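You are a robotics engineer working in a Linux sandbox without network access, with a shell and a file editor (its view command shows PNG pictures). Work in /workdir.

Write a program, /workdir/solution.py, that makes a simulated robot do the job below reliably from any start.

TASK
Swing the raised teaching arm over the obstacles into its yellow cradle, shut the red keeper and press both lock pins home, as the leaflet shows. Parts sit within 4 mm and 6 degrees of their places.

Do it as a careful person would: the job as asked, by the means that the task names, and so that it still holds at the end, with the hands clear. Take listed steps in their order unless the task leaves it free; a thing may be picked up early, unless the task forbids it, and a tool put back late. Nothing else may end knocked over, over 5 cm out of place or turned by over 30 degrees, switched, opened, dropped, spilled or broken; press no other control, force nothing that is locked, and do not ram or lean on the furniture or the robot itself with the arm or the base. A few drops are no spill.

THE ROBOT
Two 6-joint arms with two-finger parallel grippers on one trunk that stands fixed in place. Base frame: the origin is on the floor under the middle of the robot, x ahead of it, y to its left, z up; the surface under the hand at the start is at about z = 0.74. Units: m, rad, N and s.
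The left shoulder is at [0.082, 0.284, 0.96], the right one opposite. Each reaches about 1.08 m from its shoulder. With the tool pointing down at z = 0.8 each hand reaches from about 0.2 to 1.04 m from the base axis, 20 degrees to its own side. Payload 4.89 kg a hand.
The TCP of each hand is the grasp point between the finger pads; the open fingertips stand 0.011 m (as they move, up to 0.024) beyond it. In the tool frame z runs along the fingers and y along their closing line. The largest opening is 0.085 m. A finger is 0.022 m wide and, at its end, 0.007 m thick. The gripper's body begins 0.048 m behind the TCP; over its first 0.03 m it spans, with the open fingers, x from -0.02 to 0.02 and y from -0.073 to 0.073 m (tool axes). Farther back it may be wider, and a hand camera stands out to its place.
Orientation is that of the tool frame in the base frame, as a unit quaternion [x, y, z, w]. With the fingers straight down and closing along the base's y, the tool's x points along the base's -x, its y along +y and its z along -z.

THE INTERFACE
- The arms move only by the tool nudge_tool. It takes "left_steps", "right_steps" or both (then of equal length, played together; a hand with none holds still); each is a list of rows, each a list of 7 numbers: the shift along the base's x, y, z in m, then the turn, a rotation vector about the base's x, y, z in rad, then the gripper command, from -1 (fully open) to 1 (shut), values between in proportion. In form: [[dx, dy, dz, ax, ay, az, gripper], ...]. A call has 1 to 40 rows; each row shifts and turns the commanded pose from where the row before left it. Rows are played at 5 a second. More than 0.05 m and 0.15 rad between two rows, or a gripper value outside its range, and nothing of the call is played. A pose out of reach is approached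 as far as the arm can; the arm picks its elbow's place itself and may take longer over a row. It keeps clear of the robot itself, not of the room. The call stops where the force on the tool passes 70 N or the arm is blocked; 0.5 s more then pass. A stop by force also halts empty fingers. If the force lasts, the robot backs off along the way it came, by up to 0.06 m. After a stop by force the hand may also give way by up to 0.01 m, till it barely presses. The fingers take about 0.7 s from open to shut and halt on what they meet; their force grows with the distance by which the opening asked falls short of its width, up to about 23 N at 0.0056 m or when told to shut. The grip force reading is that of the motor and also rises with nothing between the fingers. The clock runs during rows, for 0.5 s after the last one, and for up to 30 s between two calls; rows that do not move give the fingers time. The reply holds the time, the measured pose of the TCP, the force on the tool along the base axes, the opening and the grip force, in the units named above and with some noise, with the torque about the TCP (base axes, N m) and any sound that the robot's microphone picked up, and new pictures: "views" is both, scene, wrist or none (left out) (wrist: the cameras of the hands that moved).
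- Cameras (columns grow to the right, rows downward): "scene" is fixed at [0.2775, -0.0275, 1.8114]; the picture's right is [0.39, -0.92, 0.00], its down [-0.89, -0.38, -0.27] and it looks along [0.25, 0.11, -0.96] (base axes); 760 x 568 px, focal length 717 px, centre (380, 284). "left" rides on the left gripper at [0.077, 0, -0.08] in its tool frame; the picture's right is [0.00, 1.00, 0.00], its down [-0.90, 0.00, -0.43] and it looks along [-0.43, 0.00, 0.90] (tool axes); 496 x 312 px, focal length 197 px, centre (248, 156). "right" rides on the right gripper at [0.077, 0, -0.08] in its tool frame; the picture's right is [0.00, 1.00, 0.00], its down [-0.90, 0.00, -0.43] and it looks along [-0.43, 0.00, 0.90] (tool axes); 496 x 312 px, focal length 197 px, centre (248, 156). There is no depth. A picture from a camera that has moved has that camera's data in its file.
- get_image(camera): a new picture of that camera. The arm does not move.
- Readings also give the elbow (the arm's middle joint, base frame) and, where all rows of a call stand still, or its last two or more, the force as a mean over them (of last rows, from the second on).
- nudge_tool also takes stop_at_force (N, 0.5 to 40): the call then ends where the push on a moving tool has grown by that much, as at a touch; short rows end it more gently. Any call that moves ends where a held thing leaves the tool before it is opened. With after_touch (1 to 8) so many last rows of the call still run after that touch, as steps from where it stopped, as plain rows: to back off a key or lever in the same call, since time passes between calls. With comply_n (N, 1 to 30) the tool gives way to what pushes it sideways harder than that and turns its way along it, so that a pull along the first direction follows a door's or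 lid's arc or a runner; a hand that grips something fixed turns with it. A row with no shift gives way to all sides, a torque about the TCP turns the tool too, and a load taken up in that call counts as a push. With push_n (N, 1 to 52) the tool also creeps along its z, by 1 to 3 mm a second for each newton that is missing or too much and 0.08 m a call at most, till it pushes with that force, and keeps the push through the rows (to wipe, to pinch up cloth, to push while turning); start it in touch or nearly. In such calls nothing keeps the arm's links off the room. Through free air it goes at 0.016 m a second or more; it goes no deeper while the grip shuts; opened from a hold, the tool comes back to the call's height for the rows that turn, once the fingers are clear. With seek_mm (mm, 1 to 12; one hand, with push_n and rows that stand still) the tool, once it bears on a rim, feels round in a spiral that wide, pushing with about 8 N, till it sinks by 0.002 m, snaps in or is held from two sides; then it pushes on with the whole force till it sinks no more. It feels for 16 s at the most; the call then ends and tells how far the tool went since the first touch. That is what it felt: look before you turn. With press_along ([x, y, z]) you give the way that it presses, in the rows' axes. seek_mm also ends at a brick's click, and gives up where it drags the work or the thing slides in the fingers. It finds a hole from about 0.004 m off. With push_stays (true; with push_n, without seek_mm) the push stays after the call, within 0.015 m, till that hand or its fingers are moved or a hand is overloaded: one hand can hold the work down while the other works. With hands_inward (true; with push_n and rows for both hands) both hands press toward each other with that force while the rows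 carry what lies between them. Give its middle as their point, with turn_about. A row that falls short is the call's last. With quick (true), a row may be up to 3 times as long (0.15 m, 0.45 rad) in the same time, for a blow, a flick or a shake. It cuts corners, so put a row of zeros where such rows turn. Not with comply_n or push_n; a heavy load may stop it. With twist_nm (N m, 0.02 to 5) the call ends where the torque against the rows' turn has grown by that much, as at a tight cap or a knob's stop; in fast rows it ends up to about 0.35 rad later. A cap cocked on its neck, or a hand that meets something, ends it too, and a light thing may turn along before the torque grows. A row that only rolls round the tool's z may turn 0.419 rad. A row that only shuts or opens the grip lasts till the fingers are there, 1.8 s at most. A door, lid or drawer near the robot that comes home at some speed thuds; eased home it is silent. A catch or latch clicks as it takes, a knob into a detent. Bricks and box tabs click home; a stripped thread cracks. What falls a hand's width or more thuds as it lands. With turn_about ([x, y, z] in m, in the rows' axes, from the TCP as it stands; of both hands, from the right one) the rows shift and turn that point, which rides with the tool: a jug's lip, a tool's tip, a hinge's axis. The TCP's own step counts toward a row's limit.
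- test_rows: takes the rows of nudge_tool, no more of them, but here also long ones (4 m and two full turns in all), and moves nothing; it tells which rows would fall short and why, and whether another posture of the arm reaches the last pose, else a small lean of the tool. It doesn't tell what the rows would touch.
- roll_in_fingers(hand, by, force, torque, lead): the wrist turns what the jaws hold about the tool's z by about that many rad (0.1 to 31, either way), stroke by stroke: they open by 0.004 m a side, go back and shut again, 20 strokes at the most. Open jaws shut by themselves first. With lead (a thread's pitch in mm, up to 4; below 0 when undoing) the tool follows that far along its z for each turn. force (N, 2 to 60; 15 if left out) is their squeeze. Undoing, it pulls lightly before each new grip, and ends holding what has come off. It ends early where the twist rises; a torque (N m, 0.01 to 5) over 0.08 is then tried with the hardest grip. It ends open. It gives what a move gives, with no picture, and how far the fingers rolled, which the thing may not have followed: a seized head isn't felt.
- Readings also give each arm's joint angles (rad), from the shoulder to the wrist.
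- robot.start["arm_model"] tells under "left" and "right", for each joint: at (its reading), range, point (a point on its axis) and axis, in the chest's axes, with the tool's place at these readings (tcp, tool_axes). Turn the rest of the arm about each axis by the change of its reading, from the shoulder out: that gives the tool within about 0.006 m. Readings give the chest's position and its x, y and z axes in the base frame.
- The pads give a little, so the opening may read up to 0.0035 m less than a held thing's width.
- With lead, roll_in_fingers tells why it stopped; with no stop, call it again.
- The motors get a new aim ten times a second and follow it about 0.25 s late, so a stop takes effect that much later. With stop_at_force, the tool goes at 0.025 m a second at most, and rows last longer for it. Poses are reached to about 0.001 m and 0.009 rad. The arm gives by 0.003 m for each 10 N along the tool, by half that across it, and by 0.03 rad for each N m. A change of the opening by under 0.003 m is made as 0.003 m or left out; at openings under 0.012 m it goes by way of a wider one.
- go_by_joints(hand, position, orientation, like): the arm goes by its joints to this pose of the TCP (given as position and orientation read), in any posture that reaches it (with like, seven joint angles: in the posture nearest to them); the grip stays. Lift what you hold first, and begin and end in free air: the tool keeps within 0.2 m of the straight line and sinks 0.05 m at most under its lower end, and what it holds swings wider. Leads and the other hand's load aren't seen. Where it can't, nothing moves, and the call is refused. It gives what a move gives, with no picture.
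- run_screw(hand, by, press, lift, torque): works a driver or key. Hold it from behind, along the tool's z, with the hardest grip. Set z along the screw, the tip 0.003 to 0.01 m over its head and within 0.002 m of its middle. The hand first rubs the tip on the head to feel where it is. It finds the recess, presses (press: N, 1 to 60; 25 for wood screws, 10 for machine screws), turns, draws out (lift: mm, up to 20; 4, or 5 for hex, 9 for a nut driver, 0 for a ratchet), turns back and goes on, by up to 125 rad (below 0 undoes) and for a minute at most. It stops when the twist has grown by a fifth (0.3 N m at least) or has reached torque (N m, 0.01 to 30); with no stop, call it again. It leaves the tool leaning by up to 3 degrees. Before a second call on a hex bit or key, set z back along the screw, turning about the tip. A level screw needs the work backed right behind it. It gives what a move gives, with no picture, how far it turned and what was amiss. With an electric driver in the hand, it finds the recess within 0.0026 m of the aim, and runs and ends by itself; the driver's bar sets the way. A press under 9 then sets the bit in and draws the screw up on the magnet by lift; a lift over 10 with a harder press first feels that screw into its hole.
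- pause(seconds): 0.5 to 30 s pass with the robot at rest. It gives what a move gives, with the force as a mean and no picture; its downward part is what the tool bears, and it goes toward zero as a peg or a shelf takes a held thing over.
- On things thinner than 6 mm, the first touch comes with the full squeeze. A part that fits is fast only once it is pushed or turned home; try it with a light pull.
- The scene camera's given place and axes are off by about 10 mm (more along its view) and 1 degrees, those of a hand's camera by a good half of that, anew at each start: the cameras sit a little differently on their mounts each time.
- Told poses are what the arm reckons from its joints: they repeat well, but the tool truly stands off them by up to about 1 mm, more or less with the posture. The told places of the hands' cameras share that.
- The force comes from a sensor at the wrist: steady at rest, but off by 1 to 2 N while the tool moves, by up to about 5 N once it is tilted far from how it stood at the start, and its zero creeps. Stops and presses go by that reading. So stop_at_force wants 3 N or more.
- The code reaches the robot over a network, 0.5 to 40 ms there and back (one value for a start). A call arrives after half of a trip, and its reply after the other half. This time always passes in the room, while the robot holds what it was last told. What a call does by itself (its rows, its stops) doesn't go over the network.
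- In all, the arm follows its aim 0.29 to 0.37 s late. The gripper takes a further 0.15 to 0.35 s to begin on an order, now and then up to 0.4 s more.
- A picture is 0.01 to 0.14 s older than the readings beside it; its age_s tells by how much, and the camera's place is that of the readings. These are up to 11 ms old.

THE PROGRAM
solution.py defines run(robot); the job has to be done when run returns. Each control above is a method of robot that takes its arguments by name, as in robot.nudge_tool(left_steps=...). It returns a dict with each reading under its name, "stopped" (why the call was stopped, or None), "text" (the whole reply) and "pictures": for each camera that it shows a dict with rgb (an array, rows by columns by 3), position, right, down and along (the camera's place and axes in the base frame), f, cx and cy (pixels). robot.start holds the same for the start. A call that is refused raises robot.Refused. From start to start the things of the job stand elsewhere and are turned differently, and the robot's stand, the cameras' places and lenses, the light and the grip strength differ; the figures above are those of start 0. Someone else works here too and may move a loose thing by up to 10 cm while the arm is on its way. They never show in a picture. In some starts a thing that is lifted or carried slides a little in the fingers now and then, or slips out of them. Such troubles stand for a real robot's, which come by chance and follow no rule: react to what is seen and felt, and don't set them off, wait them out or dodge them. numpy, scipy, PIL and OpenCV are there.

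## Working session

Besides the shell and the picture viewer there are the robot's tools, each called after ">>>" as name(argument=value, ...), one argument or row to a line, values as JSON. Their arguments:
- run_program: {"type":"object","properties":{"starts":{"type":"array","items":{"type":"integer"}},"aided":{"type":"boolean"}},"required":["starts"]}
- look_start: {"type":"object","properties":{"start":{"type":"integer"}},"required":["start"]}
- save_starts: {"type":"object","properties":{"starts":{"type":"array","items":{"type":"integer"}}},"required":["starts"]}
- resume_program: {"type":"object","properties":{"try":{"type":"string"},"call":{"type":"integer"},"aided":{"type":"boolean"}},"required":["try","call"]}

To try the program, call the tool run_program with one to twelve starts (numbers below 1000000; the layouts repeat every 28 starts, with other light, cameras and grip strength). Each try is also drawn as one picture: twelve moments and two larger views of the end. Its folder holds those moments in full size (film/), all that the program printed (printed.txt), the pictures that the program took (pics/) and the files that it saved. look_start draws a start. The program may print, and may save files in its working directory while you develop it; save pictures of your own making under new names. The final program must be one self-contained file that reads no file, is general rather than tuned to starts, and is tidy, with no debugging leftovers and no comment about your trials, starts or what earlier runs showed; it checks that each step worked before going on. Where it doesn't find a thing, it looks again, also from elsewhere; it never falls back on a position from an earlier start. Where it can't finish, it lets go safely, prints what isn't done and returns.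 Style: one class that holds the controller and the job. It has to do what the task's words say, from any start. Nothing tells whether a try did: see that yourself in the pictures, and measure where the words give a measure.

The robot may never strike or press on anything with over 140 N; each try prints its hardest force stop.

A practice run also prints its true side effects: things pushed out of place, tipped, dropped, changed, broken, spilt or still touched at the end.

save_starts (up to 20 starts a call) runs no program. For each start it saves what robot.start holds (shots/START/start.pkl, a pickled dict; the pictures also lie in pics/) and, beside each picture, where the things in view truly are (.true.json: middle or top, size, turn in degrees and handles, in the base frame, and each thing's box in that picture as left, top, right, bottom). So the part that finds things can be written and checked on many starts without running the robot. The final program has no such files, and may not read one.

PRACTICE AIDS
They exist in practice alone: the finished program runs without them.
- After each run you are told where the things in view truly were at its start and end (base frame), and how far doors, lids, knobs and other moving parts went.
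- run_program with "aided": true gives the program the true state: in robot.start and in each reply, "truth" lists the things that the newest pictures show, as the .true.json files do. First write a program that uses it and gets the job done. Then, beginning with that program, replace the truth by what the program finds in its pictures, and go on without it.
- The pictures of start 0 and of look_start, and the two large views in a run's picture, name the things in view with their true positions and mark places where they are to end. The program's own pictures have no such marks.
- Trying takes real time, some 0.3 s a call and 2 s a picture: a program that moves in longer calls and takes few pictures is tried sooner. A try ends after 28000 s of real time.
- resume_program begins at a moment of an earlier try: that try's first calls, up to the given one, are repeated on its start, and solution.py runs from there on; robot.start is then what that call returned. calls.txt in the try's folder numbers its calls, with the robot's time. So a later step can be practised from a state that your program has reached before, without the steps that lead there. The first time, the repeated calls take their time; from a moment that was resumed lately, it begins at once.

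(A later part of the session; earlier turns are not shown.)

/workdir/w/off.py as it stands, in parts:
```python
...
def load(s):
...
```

```bash
cd /workdir && cat w/off.py w/t1.py w/base.py w/mont.py; cat solution.py
```

```text
import pickle,numpy as np,cv2,sys,time,glob
from types import SimpleNamespace
np.set_printoptions(precision=2,suppress=True,linewidth=200)
exec(''.join(open(f).read() for f in sorted(glob.glob('src/[a-y]_*.py'))))
def load(s):
    st,D=pickle.load(open(f'runs/007_start{s}/data.pkl','rb'))
    J=ParkTeachingArm(SimpleNamespace(start=st)); V={'left':[],'right':[]}
    def tcp(p):
        M=np.array([p['right'],p['down'],p['along']]).T; return np.array(p['position'])-M@NOMINAL_MOUNT[:3,:3].T@NOMINAL_MOUNT[:3,3]
    off={h:tcp(st['pictures'][h])-st[h+'_position'] for h in V}
    for h in V: V[h].append(J.make_view(st['pictures'][h],h))
    for h,r in D:
        if h=='scene': continue
        p=r['pictures'][h]; J.readings={h+'_position':tcp(p)-off[h],h+'_finger_gap':0.085}; V[h].append(J.make_view(p,h))
    J.readings=st
    T=st['truth']; P=np.array([t for t in T if 'upper' in t['name']][0]['pivot'])-[0,0,0.07]
    return J,V,P,T,off
def draw(J,v,k=2,links=None):
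    im=cv2.resize((np.clip(v.rgb,0,1)**0.75*255).astype(np.uint8),None,fx=k,fy=k,interpolation=cv2.INTER_CUBIC)
    J.hand=v.hand; sc=J.scene()+v.gripper
    for part,fr in sc:
        pts,n=J.outline(v,part,fr,sc)
        for p in J.project(v,place(fr,pts)): cv2.circle(im,tuple((((p+.5)*k-.5)*16).round().astype(int)),12,(0,255,0) if part.colour in COLOURS else (255,0,255),-1,cv2.LINE_AA,4)
    return im[::-1,::-1,::-1]
def sheet(ims,cols,name='w/a.png'):
    ims=list(ims)+[ims[0]*0]*(-len(ims)%cols); cv2.imwrite(name,np.vstack([np.hstack(ims[i:i+cols]) for i in range(0,len(ims),cols)]))
def calib(J,V):
    assert J.spot_fixture(V['left'][:2]+V['right'][:2])
    c=J.plate['left'][:3,3].copy(),J.joints.copy(); Q={}
    for h in V:
        J.hand=h; n=3 if h=='left' else 4
        vs=V[h][:n]
        J.fit_fixture(vs,0.02,3,(4,1,1,1,6),0.006,reaches=(10,6,3))
        for i in (1,0,2,3):
            vs=vs+[V[h][n+i]]; J.fit_fixture(vs,0.01,2,2,0.006,reaches=(8,4))
        Q[h]=J.fit_fixture(vs,0.01,2,2,0.006,reaches=(3,2))
    return c,Q
exec(open('w/off.py').read())
for s in map(int,sys.argv[1:]):
    J,V,P,T,off=load(s); t=time.time()
    c,Q=calib(J,V); print(s,'coarse',(c[0]-P)*1000,c[1],round(time.time()-t,1),'joints',J.joints-RAISED)
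    for h in V:
        print('  ',h,round(Q[h],2),(J.plate[h][:3,3]-P)*1000,round(np.degrees(J.plate[h][1,0]),2),'mount',step_between(NOMINAL_MOUNT,J.mount[h])*1000,'off',off[h]*1000)
    pickle.dump((J.plate,J.mount,J.joints),open(f'w/cal{s}.pkl','wb'))
sheet([draw(J,v) for v in V['right'][4:8]],2)
import numpy as np, cv2, pickle
from scipy.spatial.transform import Rotation as Rot
np.set_printoptions(precision=4,suppress=True,linewidth=200)
DOWN=Rot.from_quat([0,1,0,0])
def down(yaw=0,pitch=0,roll=0):
    return Rot.from_euler('z',yaw,degrees=True)*Rot.from_euler('y',-pitch,degrees=True)*Rot.from_euler('x',roll,degrees=True)*DOWN
class B:
    def __init__(s,robot):
        s.r=robot; s.st=robot.start; s.g={h:float(np.clip(1-2*s.st[h+'_finger_gap']/0.085,-1,1)) for h in('left','right')}; s.shots=[]
    def pos(s,h): return np.array(s.st[h+'_position'])
    def rot(s,h): return Rot.from_quat(s.st[h+'_orientation'])
    def rows(s,h,rows,**k):
        for i in range(0,len(rows),40):
            s.st=s.r.nudge_tool(**{h+'_steps':[[float(x) for x in r] for r in rows[i:i+40]]},**k)
            s.log(h)
            if s.st['stopped']: break
    def log(s,h):
        print(f"{s.st['clock']:.1f}",h,s.pos(h),(s.rot(h)*DOWN.inv()).as_euler('ZYX',degrees=True).round(1),'F',s.st[h+'_ft_force'],'T',s.st[h+'_torque'],'gap',s.st[h+'_finger_gap'],s.st[h+'_gripper_force'],s.st['stopped'] or '',end='')
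    def path(s,h,poses,v=0.04,w=0.14,**k):
        p,R=s.pos(h),s.rot(h); rows=[]
        for q,Q in poses:
            q=p if q is None else np.array(q,float); Q=R if Q is None else Q
            d=q-p; a=(Q*R.inv()).as_rotvec()
            n=int(max(1,np.ceil(np.linalg.norm(d)/v),np.ceil(np.linalg.norm(a)/w)))
            rows+=[[*(d/n),*(a/n),s.g[h]]]*n; p,R=q,Q
        s.rows(h,rows,**k)
    def move(s,h,p=None,R=None,**k): s.path(h,[(p,R)],**k)
    def grip(s,h,gap):
        s.g[h]=float(np.clip(1-2*gap/0.085,-1,1)); s.rows(h,[[0]*6+[s.g[h]]]*2)
    def pic(s,h):
        r=s.r.get_image(camera=h); p=r['pictures'][h]; s.shots.append(p); s.truth=r.get('truth'); return p
    def look(s,h,target,dist,R):
        along=R.apply([-0.43,0,0.903]); cam=np.array(target)-dist*along
        return cam-R.apply([0.077,0,-0.08])
    def save(s): pickle.dump(s.shots,open('shots.pkl','wb'))
    def tr(s):
        T=s.st.get('truth') or []
        d={t['name'].split()[-1]:t['now'] for t in T if 'now' in t}
        print('  |',*[d.get(k) for k in('turntable','link','forearm','hand','bar')],*[(t['centre'],t['tilt']) for t in T if t['name']=='lock pin' and getattr(s,'pins',0)],*[l for l in s.st['text'].split('\n') if not l.startswith(('left','right','chest','clock'))])
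_log=B.log
def log(s,h): _log(s,h); s.tr()
B.log=log
def chain(P,tt,sh,el,wr):
    a=np.radians(-90+tt); d=np.array([np.cos(a),np.sin(a),0]); Z=np.array([0,0,1.])
    v=lambda p:d*np.cos(np.radians(p))+Z*np.sin(np.radians(p))
    S=P+[0,0,0.07]; E=S+0.11*v(42+sh); f=v(-42+sh+el); W=E+0.11*f; hnd=v(sh+el+wr)
    return E,f,W,hnd
import sys,pickle,numpy as np,cv2,glob
from PIL import Image
# usage: mont.py out cols scale rot files...
out,cols,sc,rot=sys.argv[1],int(sys.argv[2]),float(sys.argv[3]),int(sys.argv[4])
ims=[Image.open(f).convert('RGB') for f in sys.argv[5:]]
ims=[i.resize((int(i.width*sc),int(i.height*sc)),Image.LANCZOS).rotate(rot) for i in ims]
w=max(i.width for i in ims);h=max(i.height for i in ims)
m=Image.new('RGB',(w*cols,h*((len(ims)+cols-1)//cols)))
for k,i in enumerate(ims): m.paste(i,(w*(k%cols),h*(k//cols)))
m.save(out)
import numpy as np, cv2, pickle
from scipy.spatial.transform import Rotation as Rot
np.set_printoptions(precision=4,suppress=True,linewidth=200)
DOWN=Rot.from_quat([0,1,0,0])
def down(yaw=0,pitch=0,roll=0):
    return Rot.from_euler('z',yaw,degrees=True)*Rot.from_euler('y',-pitch,degrees=True)*Rot.from_euler('x',roll,degrees=True)*DOWN
class B:
    def __init__(s,robot):
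        s.r=robot; s.st=robot.start; s.g={h:float(np.clip(1-2*s.st[h+'_finger_gap']/0.085,-1,1)) for h in('left','right')}; s.shots=[]
    def pos(s,h): return np.array(s.st[h+'_position'])
    def rot(s,h): return Rot.from_quat(s.st[h+'_orientation'])
    def rows(s,h,rows,**k):
        for i in range(0,len(rows),40):
            s.st=s.r.nudge_tool(**{h+'_steps':[[float(x) for x in r] for r in rows[i:i+40]]},**k)
            s.log(h)
            if s.st['stopped']: break
    def log(s,h):
        print(f"{s.st['clock']:.1f}",h,s.pos(h),(s.rot(h)*DOWN.inv()).as_euler('ZYX',degrees=True).round(1),'F',s.st[h+'_ft_force'],'T',s.st[h+'_torque'],'gap',s.st[h+'_finger_gap'],s.st[h+'_gripper_force'],s.st['stopped'] or '',end='')
    def path(s,h,poses,v=0.04,w=0.14,**k):
        p,R=s.pos(h),s.rot(h); rows=[]
        for q,Q in poses:
            q=p if q is None else np.array(q,float); Q=R if Q is None else Q
            d=q-p; a=(Q*R.inv()).as_rotvec()
            n=int(max(1,np.ceil(np.linalg.norm(d)/v),np.ceil(np.linalg.norm(a)/w)))
            rows+=[[*(d/n),*(a/n),s.g[h]]]*n; p,R=q,Q
        s.rows(h,rows,**k)
    def move(s,h,p=None,R=None,**k): s.path(h,[(p,R)],**k)
    def grip(s,h,gap):
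        s.g[h]=float(np.clip(1-2*gap/0.085,-1,1)); s.rows(h,[[0]*6+[s.g[h]]]*2)
    def pic(s,h):
        r=s.r.get_image(camera=h); p=r['pictures'][h]; s.shots.append(p); s.truth=r.get('truth'); return p
    def look(s,h,target,dist,R):
        along=R.apply([-0.43,0,0.903]); cam=np.array(target)-dist*along
        return cam-R.apply([0.077,0,-0.08])
    def save(s): pickle.dump(s.shots,open('shots.pkl','wb'))
    def tr(s):
        T=s.st.get('truth') or []
        d={t['name'].split()[-1]:t['now'] for t in T if 'now' in t}
        print('  |',*[d.get(k) for k in('turntable','link','forearm','hand','bar')],*[(t['centre'],t['tilt']) for t in T if t['name']=='lock pin' and getattr(s,'pins',0)],*[l for l in s.st['text'].split('\n') if not l.startswith(('left','right','chest','clock'))])
_log=B.log
def log(s,h): _log(s,h); s.tr()
B.log=log
def chain(P,tt,sh,el,wr):
    a=np.radians(-90+tt); d=np.array([np.cos(a),np.sin(a),0]); Z=np.array([0,0,1.])
    v=lambda p:d*np.cos(np.radians(p))+Z*np.sin(np.radians(p))
    S=P+[0,0,0.07]; E=S+0.11*v(42+sh); f=v(-42+sh+el); W=E+0.11*f; hnd=v(sh+el+wr)
    return E,f,W,hnd
B.log=lambda s,h:None
def run(robot):
    b=B(robot); T=robot.start['truth']; out=[]
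    P=np.array([t for t in T if 'upper' in t['name']][0]['pivot'])-[0,0,0.07]
    def pic(h):
        r=robot.pause(seconds=0.5); r["pictures"]=robot.get_image(camera=h)["pictures"]; out.append((h,r))
    for h,s in(('left',1),('right',-1)):
        b.path(h,[([*b.pos(h)[:2],1.12],None),([0.52,0.25*s,1.12],down())]); pic(h)
    b.move('right',[0.42,-0.52,1.12]); pic('right')
    for h,s in(('left',1),('right',-1)):
        b.move(h,P+[-0.08,-0.06 if s>0 else -0.16,0.27],down(0,0)); pic(h)
        for yaw in (-70,0,70):
            b.move(h,P+[-0.04,-0.115,0.17],down(yaw)); pic(h)
        b.move(h,P+[-0.07,-0.115,0.17],down(0,25)); pic(h)
        b.path(h,[(P+[-0.08,-0.115,0.3],down()),(P+[0.0,0.3 if s>0 else -0.4,0.3],down())]); pic(h)
        if s>0:
            q=[np.array(t['centre']) for t in T if t['name']=='lock pin' and t['tilt']>10]
            for p in q:
                for yaw in(-110,-160): b.move(h,[p[0],p[1]+0.03,1.0],down(yaw)); b.move(h,[p[0]+0.02,p[1]+0.03,0.95],down(yaw)); pic(h)
                b.move(h,[p[0],p[1]+0.03,1.05])
        b.move(h,[0.42,0.52*s,1.12],down())
    pic('scene')
    pickle.dump((robot.start,out),open('data.pkl','wb'))
```

```bash
cd /workdir && ls start0/pics runs/005_start0 runs/006_start0 runs/008_start17 && python -c "
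import json
d=json.load(open('shots/0/pics/000_scene.true.json'))
for t in (d if isinstance(d,list) else d.get('things',d)): print(t)
" ; head -c 3000 w/sum.txt
```

```text
runs/005_start0:
calls.txt
film
film.png
pics
printed.txt
shots.pkl
solution.py

runs/006_start0:
calls.txt
film
film.png
pics
printed.txt
shots.pkl
solution.py

runs/008_start17:
calls.txt
data.pkl
film
film.png
pics
printed.txt
solution.py

start0/pics:
000_left.json
000_left.png
000_right.json
000_right.png
000_scene.json
000_scene.png
{'name': 'lock pin', 'centre': [0.699, 0.518, 0.763], 'size': [0.018, 0.018, 0.046], 'yaw': 125.0, 'tilt': 0, 'foot_top_z': [0.74, 0.786], 'box': [159, 86, 175, 106]}
{'name': 'lock pin', 'centre': [0.622, -0.283, 0.763], 'size': [0.018, 0.018, 0.046], 'yaw': 75.0, 'tilt': 0, 'foot_top_z': [0.74, 0.786], 'box': [617, 316, 635, 331]}
{'name': 'teaching arm hand', 'centre': [0.589, 0.332, 0.909], 'moves': 'turns', 'axis': [0.94, 0.34, 0.0], 'pivot': [0.612, 0.268, 0.907], 'now': -42.0, 'shut_open': [0.0, -42.0], 'box': [168, 137, 284, 176]}
{'name': 'teaching arm forearm', 'centre': [0.626, 0.23, 0.906], 'moves': 'turns', 'axis': [0.94, 0.34, 0.0], 'pivot': [0.65, 0.165, 0.903], 'now': 28.0, 'shut_open': [0.0, 28.0], 'box': [262, 145, 364, 180]}
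{'name': 'keeper bar', 'centre': [0.706, -0.12, 0.832], 'handles': [[0.706, -0.085, 0.853]], 'moves': 'turns', 'axis': [0.0, 0.0, 1.0], 'pivot': [0.706, -0.118, 0.824], 'now': 90.0, 'shut_open': [0.0, 90.0], 'box': [520, 200, 594, 242]}
{'name': 'pin holder', 'centre': [0.69, -0.31, 0.753], 'size': [0.048, 0.048, 0.027], 'yaw': -90.0, 'tilt': 0, 'foot_top_z': [0.74, 0.767], 'box': [634, 275, 666, 307]}
{'name': 'teaching arm upper link', 'centre': [0.657, 0.145, 0.869], 'moves': 'turns', 'axis': [0.94, 0.34, 0.0], 'pivot': [0.67, 0.11, 0.81], 'now': 16.0, 'shut_open': [0.0, 16.0], 'box': [340, 149, 403, 207]}
{'name': 'pin holder', 'centre': [0.69, 0.41, 0.753], 'size': [0.048, 0.048, 0.027], 'yaw': -90.0, 'tilt': 0, 'foot_top_z': [0.74, 0.767], 'box': [210, 111, 243, 145]}
{'name': 'wooden pillar', 'centre': [0.5, 0.24, 0.782], 'size': [0.045, 0.045, 0.085], 'yaw': -110.0, 'tilt': 0, 'foot_top_z': [0.74, 0.825], 'box': [245, 236, 294, 292]}
{'name': 'green cylinder', 'centre': [0.5, 0.0, 0.775], 'size': [0.052, 0.052, 0.07], 'yaw': -90.0, 'tilt': 0, 'foot_top_z': [0.74, 0.81], 'box': [401, 304, 438, 347]}
{'name': 'teaching arm turntable', 'centre': [0.674, 0.111, 0.786], 'moves': 'turns', 'axis': [0.0, 0.0, 1.0], 'pivot': [0.67, 0.11, 0.767], 'now': -160.0, 'shut_open': [0.0, -160.0], 'box': [369, 159, 418, 224]}
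{'name': 'marker cone', 'centre': [0.49, 0.12, 0.792], 'size': [0.056, 0.056, 0.105], 'yaw': -78.0, 'tilt': 0, 'foot_top_z': [0.74, 0.845], 'box': [321, 286, 364, 328]}
--- 0 [0.6137, 0.3732, 1.062] [0.6101, -0.2235, 1.0191] [ 0.28 -0.03  1.81] 717.4 196.7 [0.0001, 0.0001, 0.96]
   green cylinder [0.5, 0.0, 0.775] -90.0 0    [0.74, 0.81] slr
   keeper bar [0.706, -0.12, 0.832]   [0.706, -0.118, 0.824] 90.0 [[0.706, -0.085, 0.853]]  slr
   lock pin [0.622, -0.283, 0.763] 75.0 0    [0.74, 0.786] slr
   lock pin [0.699, 0.518, 0.763] 125.0 0    [0.74, 0.786] slr
   marker cone [0.49, 0.12, 0.792] -78.0 0    [0.74, 0.845] slr
   pin holder [0.69, -0.31, 0.753] -90.0 0    [0.74, 0.767] slr
   pin holder [0.69, 0.41, 0.753] -90.0 0    [0.74, 0.767] slr
   teaching arm forearm [0.626, 0.23, 0.906]   [0.65, 0.165, 0.903] 28.0   slr
   teaching arm hand [0.589, 0.332, 0.909]   [0.612, 0.268, 0.907] -42.0   slr
   teaching arm turntable [0.674, 0.111, 0.786]   [0.67, 0.11, 0.767] -160.0   slr
   teaching arm upper link [0.657, 0.145, 0.869]   [0.67, 0.11, 0.81] 16.0   slr
   wooden pillar [0.5, 0.24, 0.782] -110.0 0    [0.74, 0.825] slr
--- 1 [0.5317, 0.334, 1.0911] [0.5468, -0.1215, 1.0592] [ 0.51 -0.48  1.54] 725.0 196.7 [-0.0001, -0.0002, 0.9601]
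   green cylinder [0.6, -0.1, 0.775] -90.0 0    [0.74, 0.81] slr
   keeper bar [0.806, -0.22, 0.832]   [0.806, -0.218, 0.824] 90.0 [[0.806, -0.185, 0.853]]  slr
   lock pin [0.766, 0.374, 0.763] 18.0 0    [0.74, 0.786] slr
   lock pin [0.867, -0.03, 0.763] 76.0 0    [0.74, 0.786] slr
   marker cone [0.59, 0.02, 0.792] -78.0 0    [0.74, 0.845] slr
   pin holder [0.79, 0.31, 0.753] -90.0 0    [0.74, 0.767] slr
   teaching arm forearm [0.726, 0.13, 0.906]   [0.75, 0.065, 0.903] 28.0   slr
   teaching arm hand [0.689, 0.232, 0.909]   [0.712, 0.168, 0.907] -42.0   slr
   teaching arm turntable [0.774, 0.011, 0.786]   [0.77, 0.01, 0.767] -160.0   slr
   teaching arm upper link [0.757, 0.045, 0.869]   [0.77, 0.01, 0.81] 16.0   slr
   wooden pillar [0.6, 0.14, 0.782] -110.0 0    [0.74, 0.825] slr
--- 2 [0.6025, 0.2931, 1.0359] [0.6013, -0.2661, 1.0729] [0.53 0.07 1.8 ] 776.6 196.7 [0.0002, -0.0001, 0.9599]
   green cylinder [0.6, 0.05, 0.775] -90.0 0    [0.74, 0.81] slr
   keeper bar [0.806, -0.07, 0.832]   [0.806, -0.068, 0.824] 90.0 [[0.806, -0.035, 0.853]]  slr
   lock pin [0.791, 0.29, 0.763] -20.0 0    [0.74, 0.786] slr
   lock pin [0.901, -0.267, 0.763] 23.0 0    [0.74, 0.786] slr
   marker cone [0.59, 0.17, 0.792] -78.0 0    [0.74, 0.845] slr
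   pin holder [0.79, -0.26, 0.753] -90.0 0    [0.74, 0.767] slr
   pin holder [0.79, 0.46, 0.753] -90.0 0    [0.74, 0.767] slr
   teaching arm forearm [0.726, 0.28, 0.906]   [0.75, 0.215, 0.903] 28.0   slr
   teaching arm hand [0.689, 0.382, 0.909]   [0.712, 0.318, 0.907] -42.0   slr
   teaching arm turntable [0.774, 0.161, 0.786]   [0.77, 0.16, 0.767] -160.0   slr
   teaching arm upper link [0.757, 0.195, 0.869]   [0.77, 0.16, 0.81] 16.0   slr
   wooden pillar [0.6, 0.29, 0.782] -110.0 0    [0.74, 0.825] slr
--- 3 [0.5943, 0.2882, 1.1199] [0.6336, -0.3828, 1.0964] [ 0.25 -0.16  1.72] 662.7 196.7 [-0.0001, -0.0, 0.96]
   keeper bar [0.706,
```

View /workdir/start0/pics/000_scene.png

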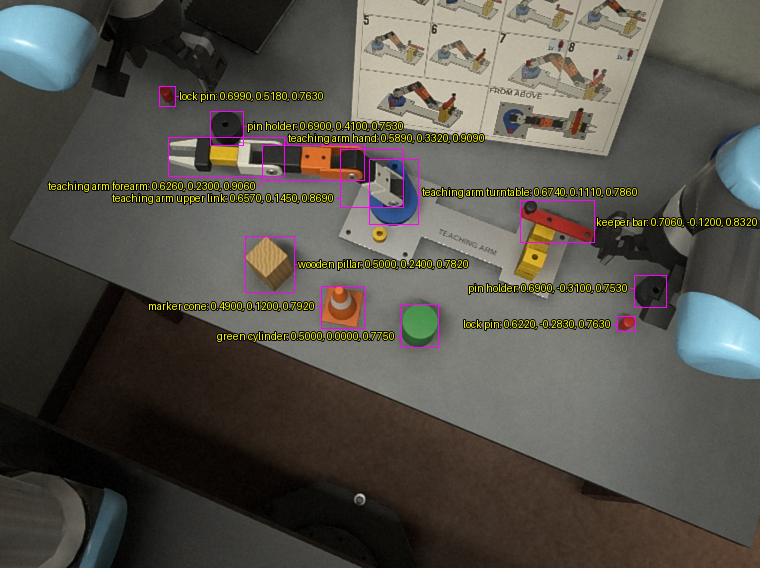

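```bash
cd /workdir && sed -n '/^def run/,$p' runs/005_start0/solution.py; sed -n '/^def run/,$p' runs/006_start0/solution.py; cut -c1-230 runs/005_start0/printed.txt | head -70
```

```text
def run(robot):
    b=B(robot); T=robot.start['truth']
    P=np.array([t for t in T if 'upper' in t['name']][0]['pivot'])-[0,0,0.07]
    def fore(tt,sh,el,lean=0):
        E,f,W,hn=chain(P,tt,sh,el,0); return E+0.071*f+[0,0,0.0], down(90+tt,lean)
    h='left'
    b.move('right',[0.45,-0.45,1.1])
    p,R=fore(-160,16,28); b.g[h]=-0.3
    b.move(h,p+[0,0,0.1],R); b.move(h,p+[0,0,0.006],v=0.02); b.pic(h); b.grip(h,0)
    for k in range(4):
        b.path(h,[(fore(t,16,28)[0]+[0,0,0.006],fore(t,16,28)[1]) for t in np.arange(-156+40*k,-119+40*k,4)])
    b.pic(h)
    for t in (1,2,3,4): b.path(h,[(fore(t,16,28)[0]+[0,0,0.006],fore(t,16,28)[1])])
    t=0;b.path(h,[(fore(t,16,28)[0]+[0,0,0.006],fore(t,16,28)[1])])
    b.grip(h,0.055); b.move(h,b.pos(h)+[0,0,0.1]); b.move(h,[0.5,0.4,1.08],down())
    b.pic('scene')
    h='right'
    def hand(wr):
        E,f,W,hn=chain(P,0,16,28,wr); R=down(90,20-(wr+42)); return W+0.065*hn-R.apply([0,0,0.006]),R
    def hand(wr):
        E,f,W,hn=chain(P,0,16,28,wr); R=down(90,-(wr+44)); return W+0.065*hn-R.apply([0,0,0.006]),R
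    p,R=hand(-42); b.g[h]=-0.1
    b.move(h,p+[0,0,0.1],R); b.pic(h); b.move(h,p,v=0.02); b.grip(h,0)
    b.path(h,[hand(w) for w in np.arange(-39,-20,3)]);b.path(h,[hand(w) for w in np.arange(-18,1,3)])
    b.grip(h,0.055); b.move(h,b.pos(h)-b.rot(h).apply([0,0,0.07]))
    b.pic('scene')
    def fore2(sh,el):
        E,f,W,hn=chain(P,0,sh,el,0); R=down(90,-22+(44-sh-el)); return E+0.071*f-R.apply([0,0,0.006]),R
    p,R=fore2(16,28)
    b.move(h,p-R.apply([0,0,0.08]),R); b.move(h,p,v=0.02); b.grip(h,0)
    b.path(h,[fore2(16,e) for e in np.arange(26,-1,-2)]); b.pic(h)
    b.path(h,[fore2(e,0) for e in np.arange(14,5,-2)])
    for e in (5,4,3,2,1,0): b.path(h,[fore2(e,0)])
    b.grip(h,0.055); b.move(h,b.pos(h)-b.rot(h).apply([0,0,0.1])); b.pic(h)
    b.pic('scene')
    b.move(h,P+[0,-0.228,0.18],down()); b.pic(h)
    b.move(h,P+[-0.056,0,0.2],down()); b.move(h,P+[-0.066,0,0.1],down()); b.pic(h);b.move(h,P+[-0.066,0,0.22],down())
    b.save()
def run(robot):
    b=B(robot); P=np.array([0.67,0.11,0.74]); h='right'
    def knob(a):
        r=np.radians(a); return P+[0.036+0.034*np.cos(r),-0.228+0.034*np.sin(r),0.123],down(a-70)
    p,R=knob(90); b.g[h]=0.1
    b.move(h,p+[0,0,0.1],R); b.move(h,p,v=0.02); b.pic(h); b.grip(h,0)
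    b.path(h,[knob(a) for a in np.arange(85,40,-5)]); b.path(h,[knob(a) for a in np.arange(40,4,-5)])
    for a in (2,0,-2,-4,-6,0): b.path(h,[knob(a)])
    b.grip(h,0.04); b.move(h,b.pos(h)+[0,0,0.06]); b.move(h,P+[-0.022,-0.228,0.17],down()); b.pic(h)
    b.pins=1
    pin=np.array([0.622,-0.283,0.789])
    b.move(h,pin+[0,0,0.12]); b.move(h,pin+[0,0,0.04]); b.pic(h); b.move(h,pin,v=0.01); b.pic(h); b.grip(h,0); b.pic(h)
    b.move(h,pin+[0,0,0.18]); b.pic(h)
    H=P+[-0.056,0,0.035]
    b.move(h,H+[0,0,0.2]); b.move(h,H+[0,0,0.058],v=0.02); b.move(h,H+[0,0,0.055],v=0.02); b.pic(h)
    for k in range(16):
        b.rows(h,[[0,0,-0.002,0,0,0,1]]+[[0,0,0,0,0,0,1]]*2)
        if abs(b.st[h+'_ft_force'][2])>25: break
    b.pic(h)
    b.grip(h,0.04); b.move(h,b.pos(h)+[0,0,0.04]); b.pic(h)
    b.save()
2.3 right [ 0.4493 -0.4495  1.1   ] [-0.  -0.2  0.1] F [-0.9, -0.4, -1.1] T [0.03, -0.1, 0.01] gap 0.0851 0.1 None
      {'hand': -42.0, 'forearm': 28.0, 'link': 16.0, 'turntable': -160.0} [([0.699, 0.518, 0.763], 0), ([0.622, -0.283, 0.763], 0)] ["right joints allow a turn about the tool's z of: [3.491, -2.618]"]
4.8 left [0.6265 0.2317 1.005 ] [-70.   -0.2  -0. ] F [-0.6, -0.3, 0.4] T [0.05, -0.09, 0.01] gap 0.0552 0.1 None
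      {'forearm': 28.0, 'hand': -42.0, 'link': 16.0, 'turntable': -160.0, 'bar': 90.0} [([0.699, 0.518, 0.763], 0), ([0.622, -0.283, 0.763], 0)] ["left joints allow a turn about the tool's z of: [1.92, -4.189]"]
6.5 left [0.6261 0.2315 0.9125] [-69.9   0.    0. ] F [-0.6, -0.1, 0.9] T [0.0, -0.08, -0.01] gap 0.0552 0.1 None
      {'forearm': 28.0, 'link': 16.0, 'hand': -42.0, 'turntable': -160.0, 'bar': 90.0} [([0.699, 0.518, 0.763], 0), ([0.622, -0.283, 0.763], 0)] ["left joints allow a turn about the tool's z of: [1.92, -4.189]"]
8.0 left [0.6261 0.2316 0.9124] [-70.   0.   0.] F [-0.3, -0.1, 0.9] T [-0.03, -0.24, 0.12] gap 0.032 22.9 None
      {'forearm': 28.0, 'link': 16.0, 'hand': -42.0, 'turntable': -160.0, 'bar': 90.0} [([0.699, 0.518, 0.763], 0), ([0.622, -0.283, 0.763], 0)] ["left joints allow a turn about the tool's z of: [1.92, -4.189]"]
10.8 left [0.5582 0.1755 0.9113] [-29.8   0.1   0.2] F [2.3, 1.6, 0.2] T [-0.02, -0.15, 0.09] gap 0.032 23.1 None
      {'forearm': 27.7, 'link': 15.8, 'hand': -42.1, 'turntable': -120.2, 'bar': 90.0} [([0.699, 0.518, 0.763], 0), ([0.622, -0.283, 0.763], 0)] ["left joints allow a turn about the tool's z of: [2.618, -3.316]"]
13.5 left [0.5418 0.0883 0.9113] [10.  -0.1  0.1] F [0.6, 2.8, 0.4] T [0.35, -0.01, 0.1] gap 0.032 22.7 None
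      {'forearm': 27.7, 'link': 15.8, 'hand': -42.2, 'turntable': -80.3, 'bar': 90.0} [([0.699, 0.518, 0.763], 0), ([0.622, -0.283, 0.763], 0)] ["left joints allow a turn about the tool's z of: [3.491, -2.443]"]
16.2 left [0.5869 0.0103 0.9116] [50.2  0.3 -0. ] F [-2.6, 2.2, 0.1] T [0.09, 0.22, 0.11] gap 0.032 22.5 None
      {'forearm': 27.7, 'link': 15.8, 'hand': -42.3, 'turntable': -39.9, 'bar': 90.0} [([0.699, 0.518, 0.763], 0), ([0.622, -0.283, 0.763], 0)] ["left joints allow a turn about the tool's z of: [4.363, -1.745]"]
18.9 left [ 0.67   -0.02    0.9122] [90.  -0.3  0. ] F [-4.5, 0.7, 1.0] T [-0.05, -0.12, 0.22] gap 0.032 22.6 None
      {'forearm': 27.7, 'link': 16.0, 'hand': -42.4, 'bar': 90.0, 'turntable': -0.2} [([0.699, 0.518, 0.763], 0), ([0.622, -0.283, 0.763], 0)] ["left joints allow a turn about the tool's z of: [5.061, -1.047]"]
19.8 left [ 0.6721 -0.0197  0.9122] [90.9  0.1 -0.2] F [-3.5, -2.5, 0.1] T [0.01, -0.02, 0.14] gap 0.032 22.8 None
      {'forearm': 27.7, 'link': 16.0, 'hand': -42.4, 'bar': 90.0, 'turntable': 0.9} [([0.699, 0.518, 0.763], 0), ([0.622, -0.283, 0.763], 0)] ["left joints allow a turn about the tool's z of: [5.061, -1.047]"]
20.7 left [ 0.6748 -0.0196  0.9121] [91.9  0.3 -0.2] F [-2.8, -1.5, 0.8] T [-0.01, 0.25, 0.1] gap 0.032 22.5 None
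      {'forearm': 27.7, 'link': 16.0, 'hand': -42.4, 'bar': 90.0, 'turntable': 2.0} [([0.699, 0.518, 0.763], 0), ([0.622, -0.283, 0.763], 0)] ["left joints allow a turn about the tool's z of: [5.061, -0.873]"]
21.6 left [ 0.6771 -0.0195  0.9121] [93.1  0.2 -0.1] F [-2.8, -3.8, 0.6] T [-0.22, 0.06, 0.08] gap 0.032 22.9 None
      {'forearm': 27.7, 'link': 16.0, 'hand': -42.5, 'bar': 90.0, 'turntable': 3.0} [([0.699, 0.518, 0.763], 0), ([0.622, -0.283, 0.763], 0)] ["left joints allow a turn about the tool's z of: [5.061, -0.873]"]
22.4 left [ 0.679  -0.0195  0.9121] [93.9  0.   0. ] F [-1.9, -5.8, 0.8] T [-0.07, -0.25, 0.0] gap 0.032 23.4 None
      {'forearm': 27.7, 'link': 16.0, 'hand': -42.5, 'bar': 90.0, 'turntable': 3.8} [([0.699, 0.518, 0.763], 0), ([0.622, -0.283, 0.763], 0)] ["left joints allow a turn about the tool's z of: [5.061, -0.873]"]
23.3 left [ 0.6711 -0.0198  0.9121] [90.2 -0.2 -0. ] F [0.6, -6.6, 1.5] T [-0.06, 0.09, 0.01] gap 0.032 22.2 None
      {'forearm': 27.7, 'link': 16.0, 'hand': -42.5, 'bar': 90.0, 'turntable': 0.2} [([0.699, 0.518, 0.763], 0), ([0.622, -0.283, 0.763], 0)] ["left joints allow a turn about the tool's z of: [5.061, -1.047]"]
25.2 left [ 0.6711 -0.0199  0.9121] [90.2 -0.2 -0. ] F [-0.3, -0.2, 0.7] T [0.03, -0.02, 0.01] gap 0.0552 0.1 None
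      {'forearm': 27.6, 'link': 16.0, 'hand': -42.5, 'bar': 90.0, 'turntable': 0.2} [([0.699, 0.518, 0.763], 0), ([0.622, -0.283, 0.763], 0)] ["left joints allow a turn about the tool's z of: [5.061, -1.047]"]
26.5 left [ 0.6704 -0.0173  1.0113] [90.2 -0.5  0.2] F [-0.6, -0.3, 0.5] T [0.03, -0.06, -0.04] gap 0.0552 0.1 None
      {'forearm': 27.6, 'hand': -42.5, 'link': 16.0, 'bar': 90.0, 'turntable': 0.2} [([0.699, 0.518, 0.763], 0), ([0.622, -0.283, 0.763], 0)] ["left joints allow a turn about the tool's z of: [5.061, -1.047]"]
29.6 left [0.4993 0.4    1.0793] [-0.2 -0.  -0.1] F [-0.5, -0.4, 0.2] T [0.07, -0.06, 0.0] gap 0.0552 0.0 None
      {'link': 16.0, 'hand': -42.5, 'turntable': 0.2} [([0.699, 0.518, 0.763], 0), ([0.622, -0.283, 0.763], 0)] ["left joints allow a turn about the tool's z of: [2.793, -3.316]"]
32.7 right [ 0.6708 -0.1235  1.0149] [89.9  2.4  0.1] F [-0.7, -0.2, -0.6] T [0.04, -0.11, 0.0] gap 0.0472 0.1 None
      {'hand': -42.5, 'forearm': 27.6, 'bar': 90.0, 'link': 16.0, 'turntable': 0.2} [([0.699, 0.518, 0.763], 0), ([0.622, -0.283, 0.763], 0)] ["right joints allow a turn about the tool's z of: [4.363, -1.745]"]
34.4 right [ 0.6693 -0.123   0.9147] [89.8  2.2  0.1] F [0.0, -0.2, -0.3] T [0.04, 0.0, 0.01] gap 0.0472 0.1 None
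      {'hand': -42.5, 'bar': 90.0, 'forearm': 27.6, 'link': 16.0, 'turntable': 0.2} [([0.699, 0.518, 0.763], 0), ([0.622, -0.283, 0.763], 0)] ["right joints allow a turn about the tool's z of: [4.363, -1.745]"]
36.1 right [ 0.6693 -0.1232  0.9146] [89.8  2.1 -0. ] F [0.5, 0.1, -0.5] T [-0.01, -0.11, -0.01] gap 0.02 23.0 None
      {'hand': -42.6, 'bar': 90.0, 'forearm': 27.6, 'link': 16.0, 'turntable': -0.2} [([0.699, 0.518, 0.763], 0), ([0.622, -0.283, 0.763], 0)] ["right joints allow a turn about the tool's z of: [4.363, -1.745]"]
38.2 right [ 0.6706 -0.1158  0.9383] [90.  22.8  0.1] F [-0.4, -1.4, -2.5] T [0.17, 0.03, -0.06] gap 0.02 22.8 None
      {'hand': -22.6, 'forearm': 28.1, 'bar': 90.0, 'link': 16.1, 'turntable': 0.1} [([0.699, 0.518, 0.763], 0), ([0.622, -0.283, 0.763], 0)] ["right joints allow a turn about the tool's z of: [4.189, -1.92]"]
40.3 right [ 0.6703 -0.1009  0.9573] [90.2 43.9 -0. ] F [-1.8, -2.9, -0.3] T [0.08, -0.43, 0.04] gap 0.02 22.5 None
      {'hand': -1.9, 'forearm': 28.3, 'bar': 90.0, 'link': 16.1, 'turntable': 0.0} [([0.699, 0.518, 0.763], 0), ([0.622, -0.283, 0.763], 0)] ["right joints allow a turn about the tool's z of: [3.84, -2.094]"]
42.0 right [ 0.6699 -0.1     0.9573] [90.2 43.9 -0. ] F [-1.0, -0.5, -1.0] T [-0.04, -0.13, 0.05] gap 0.0552 0.1 None
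      {'hand': -1.9, 'forearm': 28.3, 'bar': 90.0, 'link': 16.1, 'turntable': 0.0} [([0.699, 0.518, 0.763], 0), ([0.622, -0.283, 0.763], 0)] ["right joints allow a turn about the tool's z of: [3.84, -2.094]"]
43.1 right [ 0.6695 -0.0518  1.0071] [90.2 43.8 -0. ] F [-1.3, -1.7, -1.5] T [0.03, -0.15, 0.09] gap 0.0552 0.1 None
      {'hand': -1.9, 'forearm': 28.3, 'link': 16.1, 'bar': 90.0, 'turntable': 0.0} [([0.699, 0.518, 0.763], 0), ([0.622, -0.283, 0.763], 0)] ["right joints allow a turn about the tool's z of: [3.84, -2.094]"]
44.4 right [0.6704 0.013  0.9854] [89.9 22.4  0.1] F [-1.0, -0.9, -0.8] T [0.06, -0.14, 0.03] gap 0.0552 0.0 None
      {'forearm': 28.3, 'hand': -1.9, 'link': 16.1, 'bar': 90.0, 'turntable': 0.0} [([0.699, 0.518, 0.763], 0), ([0.622, -0.283, 0.763], 0)] ["right joints allow a turn about the tool's z of: [4.014, -1.92]"]
45.9 right [ 0.67   -0.0173  0.9118] [90.  22.3  0. ] F [-0.3, -0.9, -0.7] T [0.07, -0.02, 0.0] gap 0.0552 0.0 None
      {'forearm': 28.3, 'link': 16.1, 'hand': -1.9, 'bar': 90.0, 'turntable': 0.0} [([0.699, 0.518, 0.763], 0), ([0.622, -0.283, 0.763], 0)] ["right joints allow a turn about the tool's z of: [4.014, -1.92]"]
48.0 right [ 0.6701 -0.0174  0.9116] [89.9 22.3 -0. ] F [-0.3, -1.4, -0.3] T [0.09, 0.14, -0.02] gap 0.0317 22.7 None
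      {'forearm': 28.3, 'link': 16.1, 'hand': -1.9, 'bar': 90.0, 'turntable': -0.1} [([0.699, 0.518, 0.763], 0), ([0.622, -0.283, 0.763], 0)] ["right joints allow a turn about the tool's z of: [4.014, -1.92]"]
51.5 right [ 0.6702 -0.0135  0.8783] [90.1 -6.  -0. ] F [1.9, -5.3, 2.3] T [0.04, 0.31, 0.0] gap 0.0317 23.0 None
      {'forearm': 0.4, 'link': 16.0, 'hand': -2.0, 'bar': 90.0, 'turntable': -0.1} [([0.699, 0.518, 0.763], 0), ([0.622, -0.283, 0.763], 0)] ["right joints allow a turn about the tool's z of: [4.189, -1.745]"]
53.2 right [ 0.6697 -0.0204  0.8574] [ 89.9 -16.6  -0.1] F [0.6, 4.1, 2.9] T [0.09, -0.1, -0.07] gap 0.0317 22.3 None
      {'forearm': -2.0, 'link': 7.7, 'hand': -2.0, 'bar': 90.0, 'turntable': -0.3} [([0.699, 0.518, 0.763], 0)] ["right joints allow a turn about the tool's z of: [4.189, -1.745]"]
54.1 right [ 0.6701 -0.0217  0.8531] [ 90.1 -16.8  -0.1] F [0.2, 7.5, 2.8] T [0.07, -0.17, -0.22] gap 0.0317 22.7 None
      {'forearm': -2.0, 'link': 5.7, 'hand': -2.0, 'bar': 90.0, 'turntable': -0.1} [([0.699, 0.518, 0.763], 0)] ["right joints allow a turn about the tool's z of: [4.189, -1.745]"]
55.0 right [ 0.6697 -0.023   0.8501] [ 90.1 -18.   -0.1] F [1.9, 10.9, 1.0] T [-0.02, -0.2, -0.16] gap 0.0317 22.4 None
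      {'forearm': -1.8, 'link': 4.4, 'hand': -2.1, 'bar': 90.0, 'turntable': -0.2} [([0.699, 0.518, 0.763], 0)] ["right joints allow a turn about the tool's z of: [4.189, -1.745]"]
55.9 right [ 0.6699 -0.0245  0.8481] [ 90.1 -18.9  -0. ] F [1.0, 12.5, 1.5] T [-0.11, -0.29, -0.09] gap 0.0317 22.9 None
      {'forearm': -0.7, 'link': 3.1, 'hand': -2.1, 'bar': 90.0, 'turntable': -0.2} [([0.699, 0.518, 0.763], 0)] ["right joints allow a turn about the tool's z of: [4.189, -1.745]"]
56.7 right [ 0.6698 -0.0259  0.8467] [ 90.1 -19.9   0.2] F [2.0, 12.2, 1.9] T [-0.07, 0.16, 0.07] gap 0.0317 23.0 None
      {'forearm': 0.0, 'link': 2.3, 'hand': -2.1, 'bar': 90.0, 'turntable': -0.3} [([0.699, 0.518, 0.763], 0)] ["right joints allow a turn about the tool's z of: [4.189, -1.745]"]
57.6 right [ 0.6697 -0.0269  0.8441] [ 90.2 -21.3   0.1] F [0.3, 9.8, 2.1] T [-0.13, 0.01, 0.12] gap 0.0317 22.7 None
      {'forearm': 0.2, 'link': 1.1, 'hand': -2.1, 'bar': 90.0, 'turntable': -0.3} [([0.699, 0.518, 0.763], 0)] ["right joints allow a turn about the tool's z of: [4.363, -1.745]"]
58.5 right [ 0.6696 -0.0274  0.8424] [ 90.  -21.9   0.1] F [-3.7, 7.8, 5.7] T [-0.09, 0.13, 0.24] gap 0.0317 22.9 None
      {'forearm': 0.2, 'link': 0.4, 'hand': -2.1, 'bar': 90.0, 'turntable': -0.3} [([0.699, 0.518, 0.763], 0)] ["right joints allow a turn about the tool's z of: [4.363, -1.745]"]
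60.4 right [ 0.6697 -0.0274  0.8424] [ 90.  -21.9   0.1] F [-0.4, 0.8, 1.7] T [-0.17, -0.07, 0.0] gap 0.0557 0.2 None
      {'forearm': 0.2, 'link': 0.4, 'hand': -2.1, 'bar': 90.0, 'turntable': -0.2} [([0.699, 0.518, 0.763], 0)] ["right joints allow a turn about the tool's z of: [4.189, -1.745]"]
```

```bash
cd /workdir && cut -c1-260 runs/006_start0/printed.txt | head -70; cat runs/006_start0/calls.txt | tail -5
```

```text
71.2 right [ 0.7062 -0.085   0.9625] [20.   0.3 -0.2] F [-0.2, 0.2, -0.5] T [-0.03, -0.03, 0.0] gap 0.0384 0.0   | -0.2 0.4 0.2 -2.1 90.0
72.8 right [ 0.7062 -0.084   0.8628] [20.2  0.3 -0.5] F [0.2, 0.0, -0.6] T [0.0, 0.03, 0.01] gap 0.0384 0.1   | -0.2 0.4 0.2 -2.1 90.0
74.6 right [ 0.7064 -0.0853  0.8638] [20.1  0.3 -0.6] F [0.8, -3.0, -0.5] T [-0.1, 0.11, 0.03] gap 0.0176 23.2   | -0.2 0.4 0.2 -2.1 90.7
77.0 right [ 0.7294 -0.0947  0.8639] [-24.7  -0.4  -0. ] F [-4.5, -7.1, 3.4] T [-0.11, 0.01, 0.1] gap 0.0176 22.5   | -0.2 0.4 0.2 -2.1 47.3
79.3 right [ 0.7391 -0.1132  0.8639] [-65.    0.1   0.1] F [-5.0, -4.1, 4.4] T [-0.09, 0.04, 0.15] gap 0.0176 22.5   | -0.2 0.4 0.2 -2.1 11.4
80.2 right [ 0.7393 -0.1151  0.8639] [-68.1   0.2   0. ] F [-7.5, 0.1, 6.2] T [-0.04, 0.09, 0.01] gap 0.0176 22.9   | -0.2 0.4 0.2 -2.1 8.4
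81.1 right [ 0.7395 -0.1165  0.8638] [-70.3   0.2   0. ] F [-9.4, 3.7, 8.5] T [0.12, 0.1, -0.1] gap 0.0176 22.5   | -0.2 0.4 0.2 -2.1 6.2
82.0 right [ 0.7395 -0.1181  0.8637] [-72.1   0.2   0. ] F [-10.6, 6.7, 9.7] T [0.07, 0.1, -0.2] gap 0.0176 23.0   | -0.2 0.4 0.2 -2.1 3.7
82.9 right [ 0.7397 -0.1201  0.8637] [-73.7   0.2   0. ] F [-11.6, 6.5, 11.2] T [0.14, 0.11, -0.18] gap 0.0176 22.8   | -0.2 0.4 0.2 -2.1 0.6
83.7 right [ 0.7397 -0.1204  0.8638] [-75.5   0.2  -0.1] F [-11.0, 9.7, 12.3] T [-0.05, 0.26, 0.09] gap 0.0176 22.3   | -0.2 0.4 0.2 -2.1 -0.0
84.6 right [ 0.7398 -0.1201  0.8635] [-70.6  -0.3   0.2] F [-11.4, 3.6, 13.3] T [0.15, 0.12, -0.12] gap 0.0176 22.8   | -0.2 0.4 0.2 -2.1 1.0
86.7 right [ 0.7397 -0.1201  0.8635] [-70.6  -0.3   0.2] F [-0.3, -0.9, -0.9] T [0.12, -0.02, 0.01] gap 0.0403 0.1   | -0.2 0.4 0.2 -2.1 1.0
87.8 right [ 0.743  -0.1229  0.9168] [-70.6  -0.8   0.3] F [-0.2, -0.3, -0.9] T [0.04, -0.03, 0.0] gap 0.0403 0.1   | -0.2 0.4 0.2 -2.1 1.0
90.3 right [ 0.6479 -0.1187  0.9096] [0.1 0.3 0.1] F [-0.4, -0.4, -0.5] T [0.06, -0.05, 0.0] gap 0.0403 0.0   | -0.2 0.4 0.2 -2.1 1.0
92.0 right [ 0.6212 -0.2831  0.9095] [0.1 0.3 0.2] F [0.1, 0.4, -0.6] T [-0.06, 0.02, 0.01] gap 0.0403 0.1   | -0.2 0.4 0.2 -2.1 1.0 ([0.699, 0.518, 0.763], 0) ([0.622, -0.283, 0.763], 0)
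93.3 right [ 0.6223 -0.2829  0.8289] [0.1 0.3 0.1] F [0.5, -0.5, -0.5] T [0.09, 0.08, 0.0] gap 0.0403 0.1   | -0.2 0.4 0.2 -2.1 1.0 ([0.699, 0.518, 0.763], 0) ([0.622, -0.283, 0.763], 0)
94.8 right [ 0.6224 -0.283   0.7888] [0.1 0.3 0.1] F [0.3, -0.1, -0.6] T [0.02, 0.04, 0.0] gap 0.0403 0.1   | -0.2 0.4 0.2 -2.1 1.0 ([0.699, 0.518, 0.763], 0) ([0.622, -0.283, 0.763], 0)
96.3 right [ 0.6224 -0.283   0.7888] [0.1 0.3 0.1] F [-0.1, -0.3, -0.4] T [0.05, -0.01, 0.01] gap 0.0179 22.6   | -0.2 0.4 0.2 -2.1 1.0 ([0.699, 0.518, 0.763], 0) ([0.622, -0.283, 0.763], 1)
98.0 right [ 0.6216 -0.2832  0.9686] [0.1 0.3 0.1] F [-0.5, -0.3, -1.0] T [0.05, -0.06, 0.01] gap 0.0179 22.8   | -0.2 0.4 0.2 -2.1 1.0 ([0.699, 0.518, 0.763], 0) ([0.621, -0.283, 0.943], 1)
100.8 right [0.6136 0.1103 0.9748] [0.1 0.3 0.1] F [-0.6, -0.1, -0.9] T [0.01, -0.08, -0.01] gap 0.0179 22.7   | -0.2 0.4 0.2 -2.1 1.0 ([0.699, 0.518, 0.763], 0) ([0.613, 0.11, 0.949], 1)
103.1 right [0.6136 0.1102 0.8334] [ 0.1 -0.   0.2] F [-0.1, -0.1, 0.2] T [0.02, -0.01, 0.02] gap 0.0179 22.4   | -0.2 0.4 0.2 -2.1 1.0 ([0.699, 0.518, 0.763], 0) ([0.613, 0.11, 0.808], 1)
104.0 right [0.614  0.1092 0.8295] [ 0.1 -0.   0.2] F [-0.2, -0.1, -1.1] T [0.02, -0.02, 0.0] gap 0.0179 22.4   | -0.2 0.4 0.2 -2.1 1.0 ([0.699, 0.518, 0.763], 0) ([0.613, 0.11, 0.804], 1)
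105.3 right [0.6139 0.1096 0.8275] [ 0.1 -0.   0.2] F [-1.3, 0.6, -0.9] T [-0.08, -0.17, 0.02] gap 0.0179 23.0   | -0.2 0.4 0.2 -2.1 1.0 ([0.699, 0.518, 0.763], 0) ([0.613, 0.11, 0.802], 1)
106.6 right [0.6139 0.1094 0.8255] [ 0.1 -0.   0.2] F [-1.3, -1.0, -0.5] T [0.15, -0.17, 0.02] gap 0.0179 23.0   | -0.2 0.4 0.2 -2.1 1.0 ([0.699, 0.518, 0.763], 0) ([0.613, 0.11, 0.8], 1)
107.8 right [0.6138 0.1095 0.8235] [ 0.1 -0.   0.2] F [-1.0, 0.2, -0.4] T [-0.03, -0.13, 0.02] gap 0.0179 22.5   | -0.2 0.4 0.2 -2.1 1.0 ([0.699, 0.518, 0.763], 0) ([0.613, 0.11, 0.797], 1)
109.1 right [0.6141 0.1093 0.8213] [ 0.1 -0.   0.2] F [-0.7, -0.3, -0.3] T [0.04, -0.07, 0.02] gap 0.0179 22.5   | -0.2 0.4 0.2 -2.1 1.0 ([0.699, 0.518, 0.763], 0) ([0.613, 0.11, 0.795], 1)
110.4 right [0.614  0.1092 0.8196] [ 0.1 -0.   0.2] F [-0.4, 0.2, -0.6] T [-0.02, -0.05, 0.01] gap 0.0179 22.7   | -0.2 0.4 0.2 -2.1 1.0 ([0.699, 0.518, 0.763], 0) ([0.613, 0.11, 0.794], 1)
111.7 right [0.6143 0.1093 0.8181] [ 0.1 -0.   0.2] F [1.0, -0.1, 1.2] T [-0.02, 0.01, 0.01] gap 0.0179 22.4   | -0.2 0.4 0.2 -2.1 1.0 ([0.699, 0.518, 0.763], 0) ([0.614, 0.11, 0.792], 1)
113.0 right [0.6142 0.1092 0.8176] [ 0.1 -0.   0.2] F [0.7, -0.3, 2.3] T [-0.01, 0.06, 0.01] gap 0.0179 22.6   | -0.2 0.4 0.2 -2.1 1.0 ([0.699, 0.518, 0.763], 0) ([0.614, 0.11, 0.792], 1)
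114.2 right [0.6142 0.1092 0.8143] [ 0.1 -0.   0.2] F [0.1, -0.5, 1.9] T [0.04, 0.0, 0.01] gap 0.0179 23.3   | -0.2 0.4 0.2 -2.1 1.0 ([0.699, 0.518, 0.763], 0) ([0.614, 0.11, 0.788], 1)
115.5 right [0.6142 0.1095 0.813 ] [ 0.1 -0.   0.2] F [0.4, 0.2, 1.8] T [0.0, 0.03, 0.03] gap 0.0179 23.2   | -0.2 0.4 0.2 -2.1 1.0 ([0.699, 0.518, 0.763], 0) ([0.614, 0.11, 0.787], 1)
116.8 right [0.6142 0.1096 0.8113] [ 0.1 -0.   0.2] F [-0.4, -0.2, 3.7] T [-0.01, 0.01, 0.02] gap 0.0179 23.0   | -0.2 0.4 0.2 -2.1 1.0 ([0.699, 0.518, 0.763], 0) ([0.614, 0.11, 0.785], 1)
118.1 right [0.6143 0.1093 0.8105] [ 0.1 -0.   0.2] F [-1.1, -0.3, 5.6] T [-0.08, 0.0, 0.01] gap 0.0179 22.9   | -0.2 0.4 0.2 -2.1 1.0 ([0.699, 0.518, 0.763], 0) ([0.614, 0.11, 0.785], 1)
119.4 right [0.6143 0.1094 0.8097] [ 0.1 -0.   0.2] F [-1.7, -0.8, 8.6] T [-0.09, 0.02, 0.01] gap 0.0179 22.9   | -0.2 0.4 0.2 -2.1 1.0 ([0.699, 0.518, 0.763], 0) ([0.614, 0.11, 0.784], 1)
120.7 right [0.6144 0.1096 0.8089] [ 0.1 -0.   0.2] F [-1.8, -1.0, 11.6] T [-0.09, 0.06, 0.02] gap 0.0179 23.2   | -0.2 0.4 0.2 -2.1 1.0 ([0.699, 0.518, 0.763], 0) ([0.614, 0.11, 0.783], 1)
121.9 right [0.6146 0.1097 0.805 ] [ 0.1 -0.   0.2] F [-0.8, -0.2, 6.8] T [-0.04, -0.06, 0.02] gap 0.0179 22.4   | -0.2 0.4 0.2 -2.1 1.0 ([0.699, 0.518, 0.763], 0) ([0.614, 0.11, 0.779], 0)
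123.2 right [0.6144 0.1096 0.8029] [ 0.1 -0.2  0.3] F [1.4, 0.8, 7.3] T [-0.01, -0.06, 0.03] gap 0.0179 23.5   | -0.2 0.4 0.2 -2.1 1.0 ([0.699, 0.518, 0.763], 0) ([0.614, 0.11, 0.777], 0) heard: snap
124.5 right [0.6145 0.1097 0.8028] [ 0.1 -0.   0.2] F [-1.6, -0.8, 11.3] T [-0.09, 0.01, 0.02] gap 0.0179 22.7   | -0.2 0.4 0.2 -2.1 1.0 ([0.699, 0.518, 0.763], 0) ([0.614, 0.11, 0.777], 0)
127.0 right [0.6145 0.1096 0.8028] [ 0.1 -0.   0.2] F [-0.2, 0.3, 0.2] T [-0.04, -0.01, 0.02] gap 0.0408 0.1   | -0.2 0.4 0.2 -2.1 1.0 ([0.699, 0.518, 0.763], 0) ([0.614, 0.11, 0.777], 0)
128.1 right [0.6144 0.1096 0.8376] [ 0.1 -0.   0.2] F [-0.3, 0.0, -1.3] T [0.0, -0.03, 0.01] gap 0.0403 0.2   | -0.2 0.4 0.2 -2.1 1.0 ([0.699, 0.518, 0.763], 0) ([0.614, 0.11, 0.777], 0)
95 124.5 s nudge_tool
96 124.5 s get_image
97 127.0 s nudge_tool
98 128.1 s nudge_tool
99 128.1 s get_image
```

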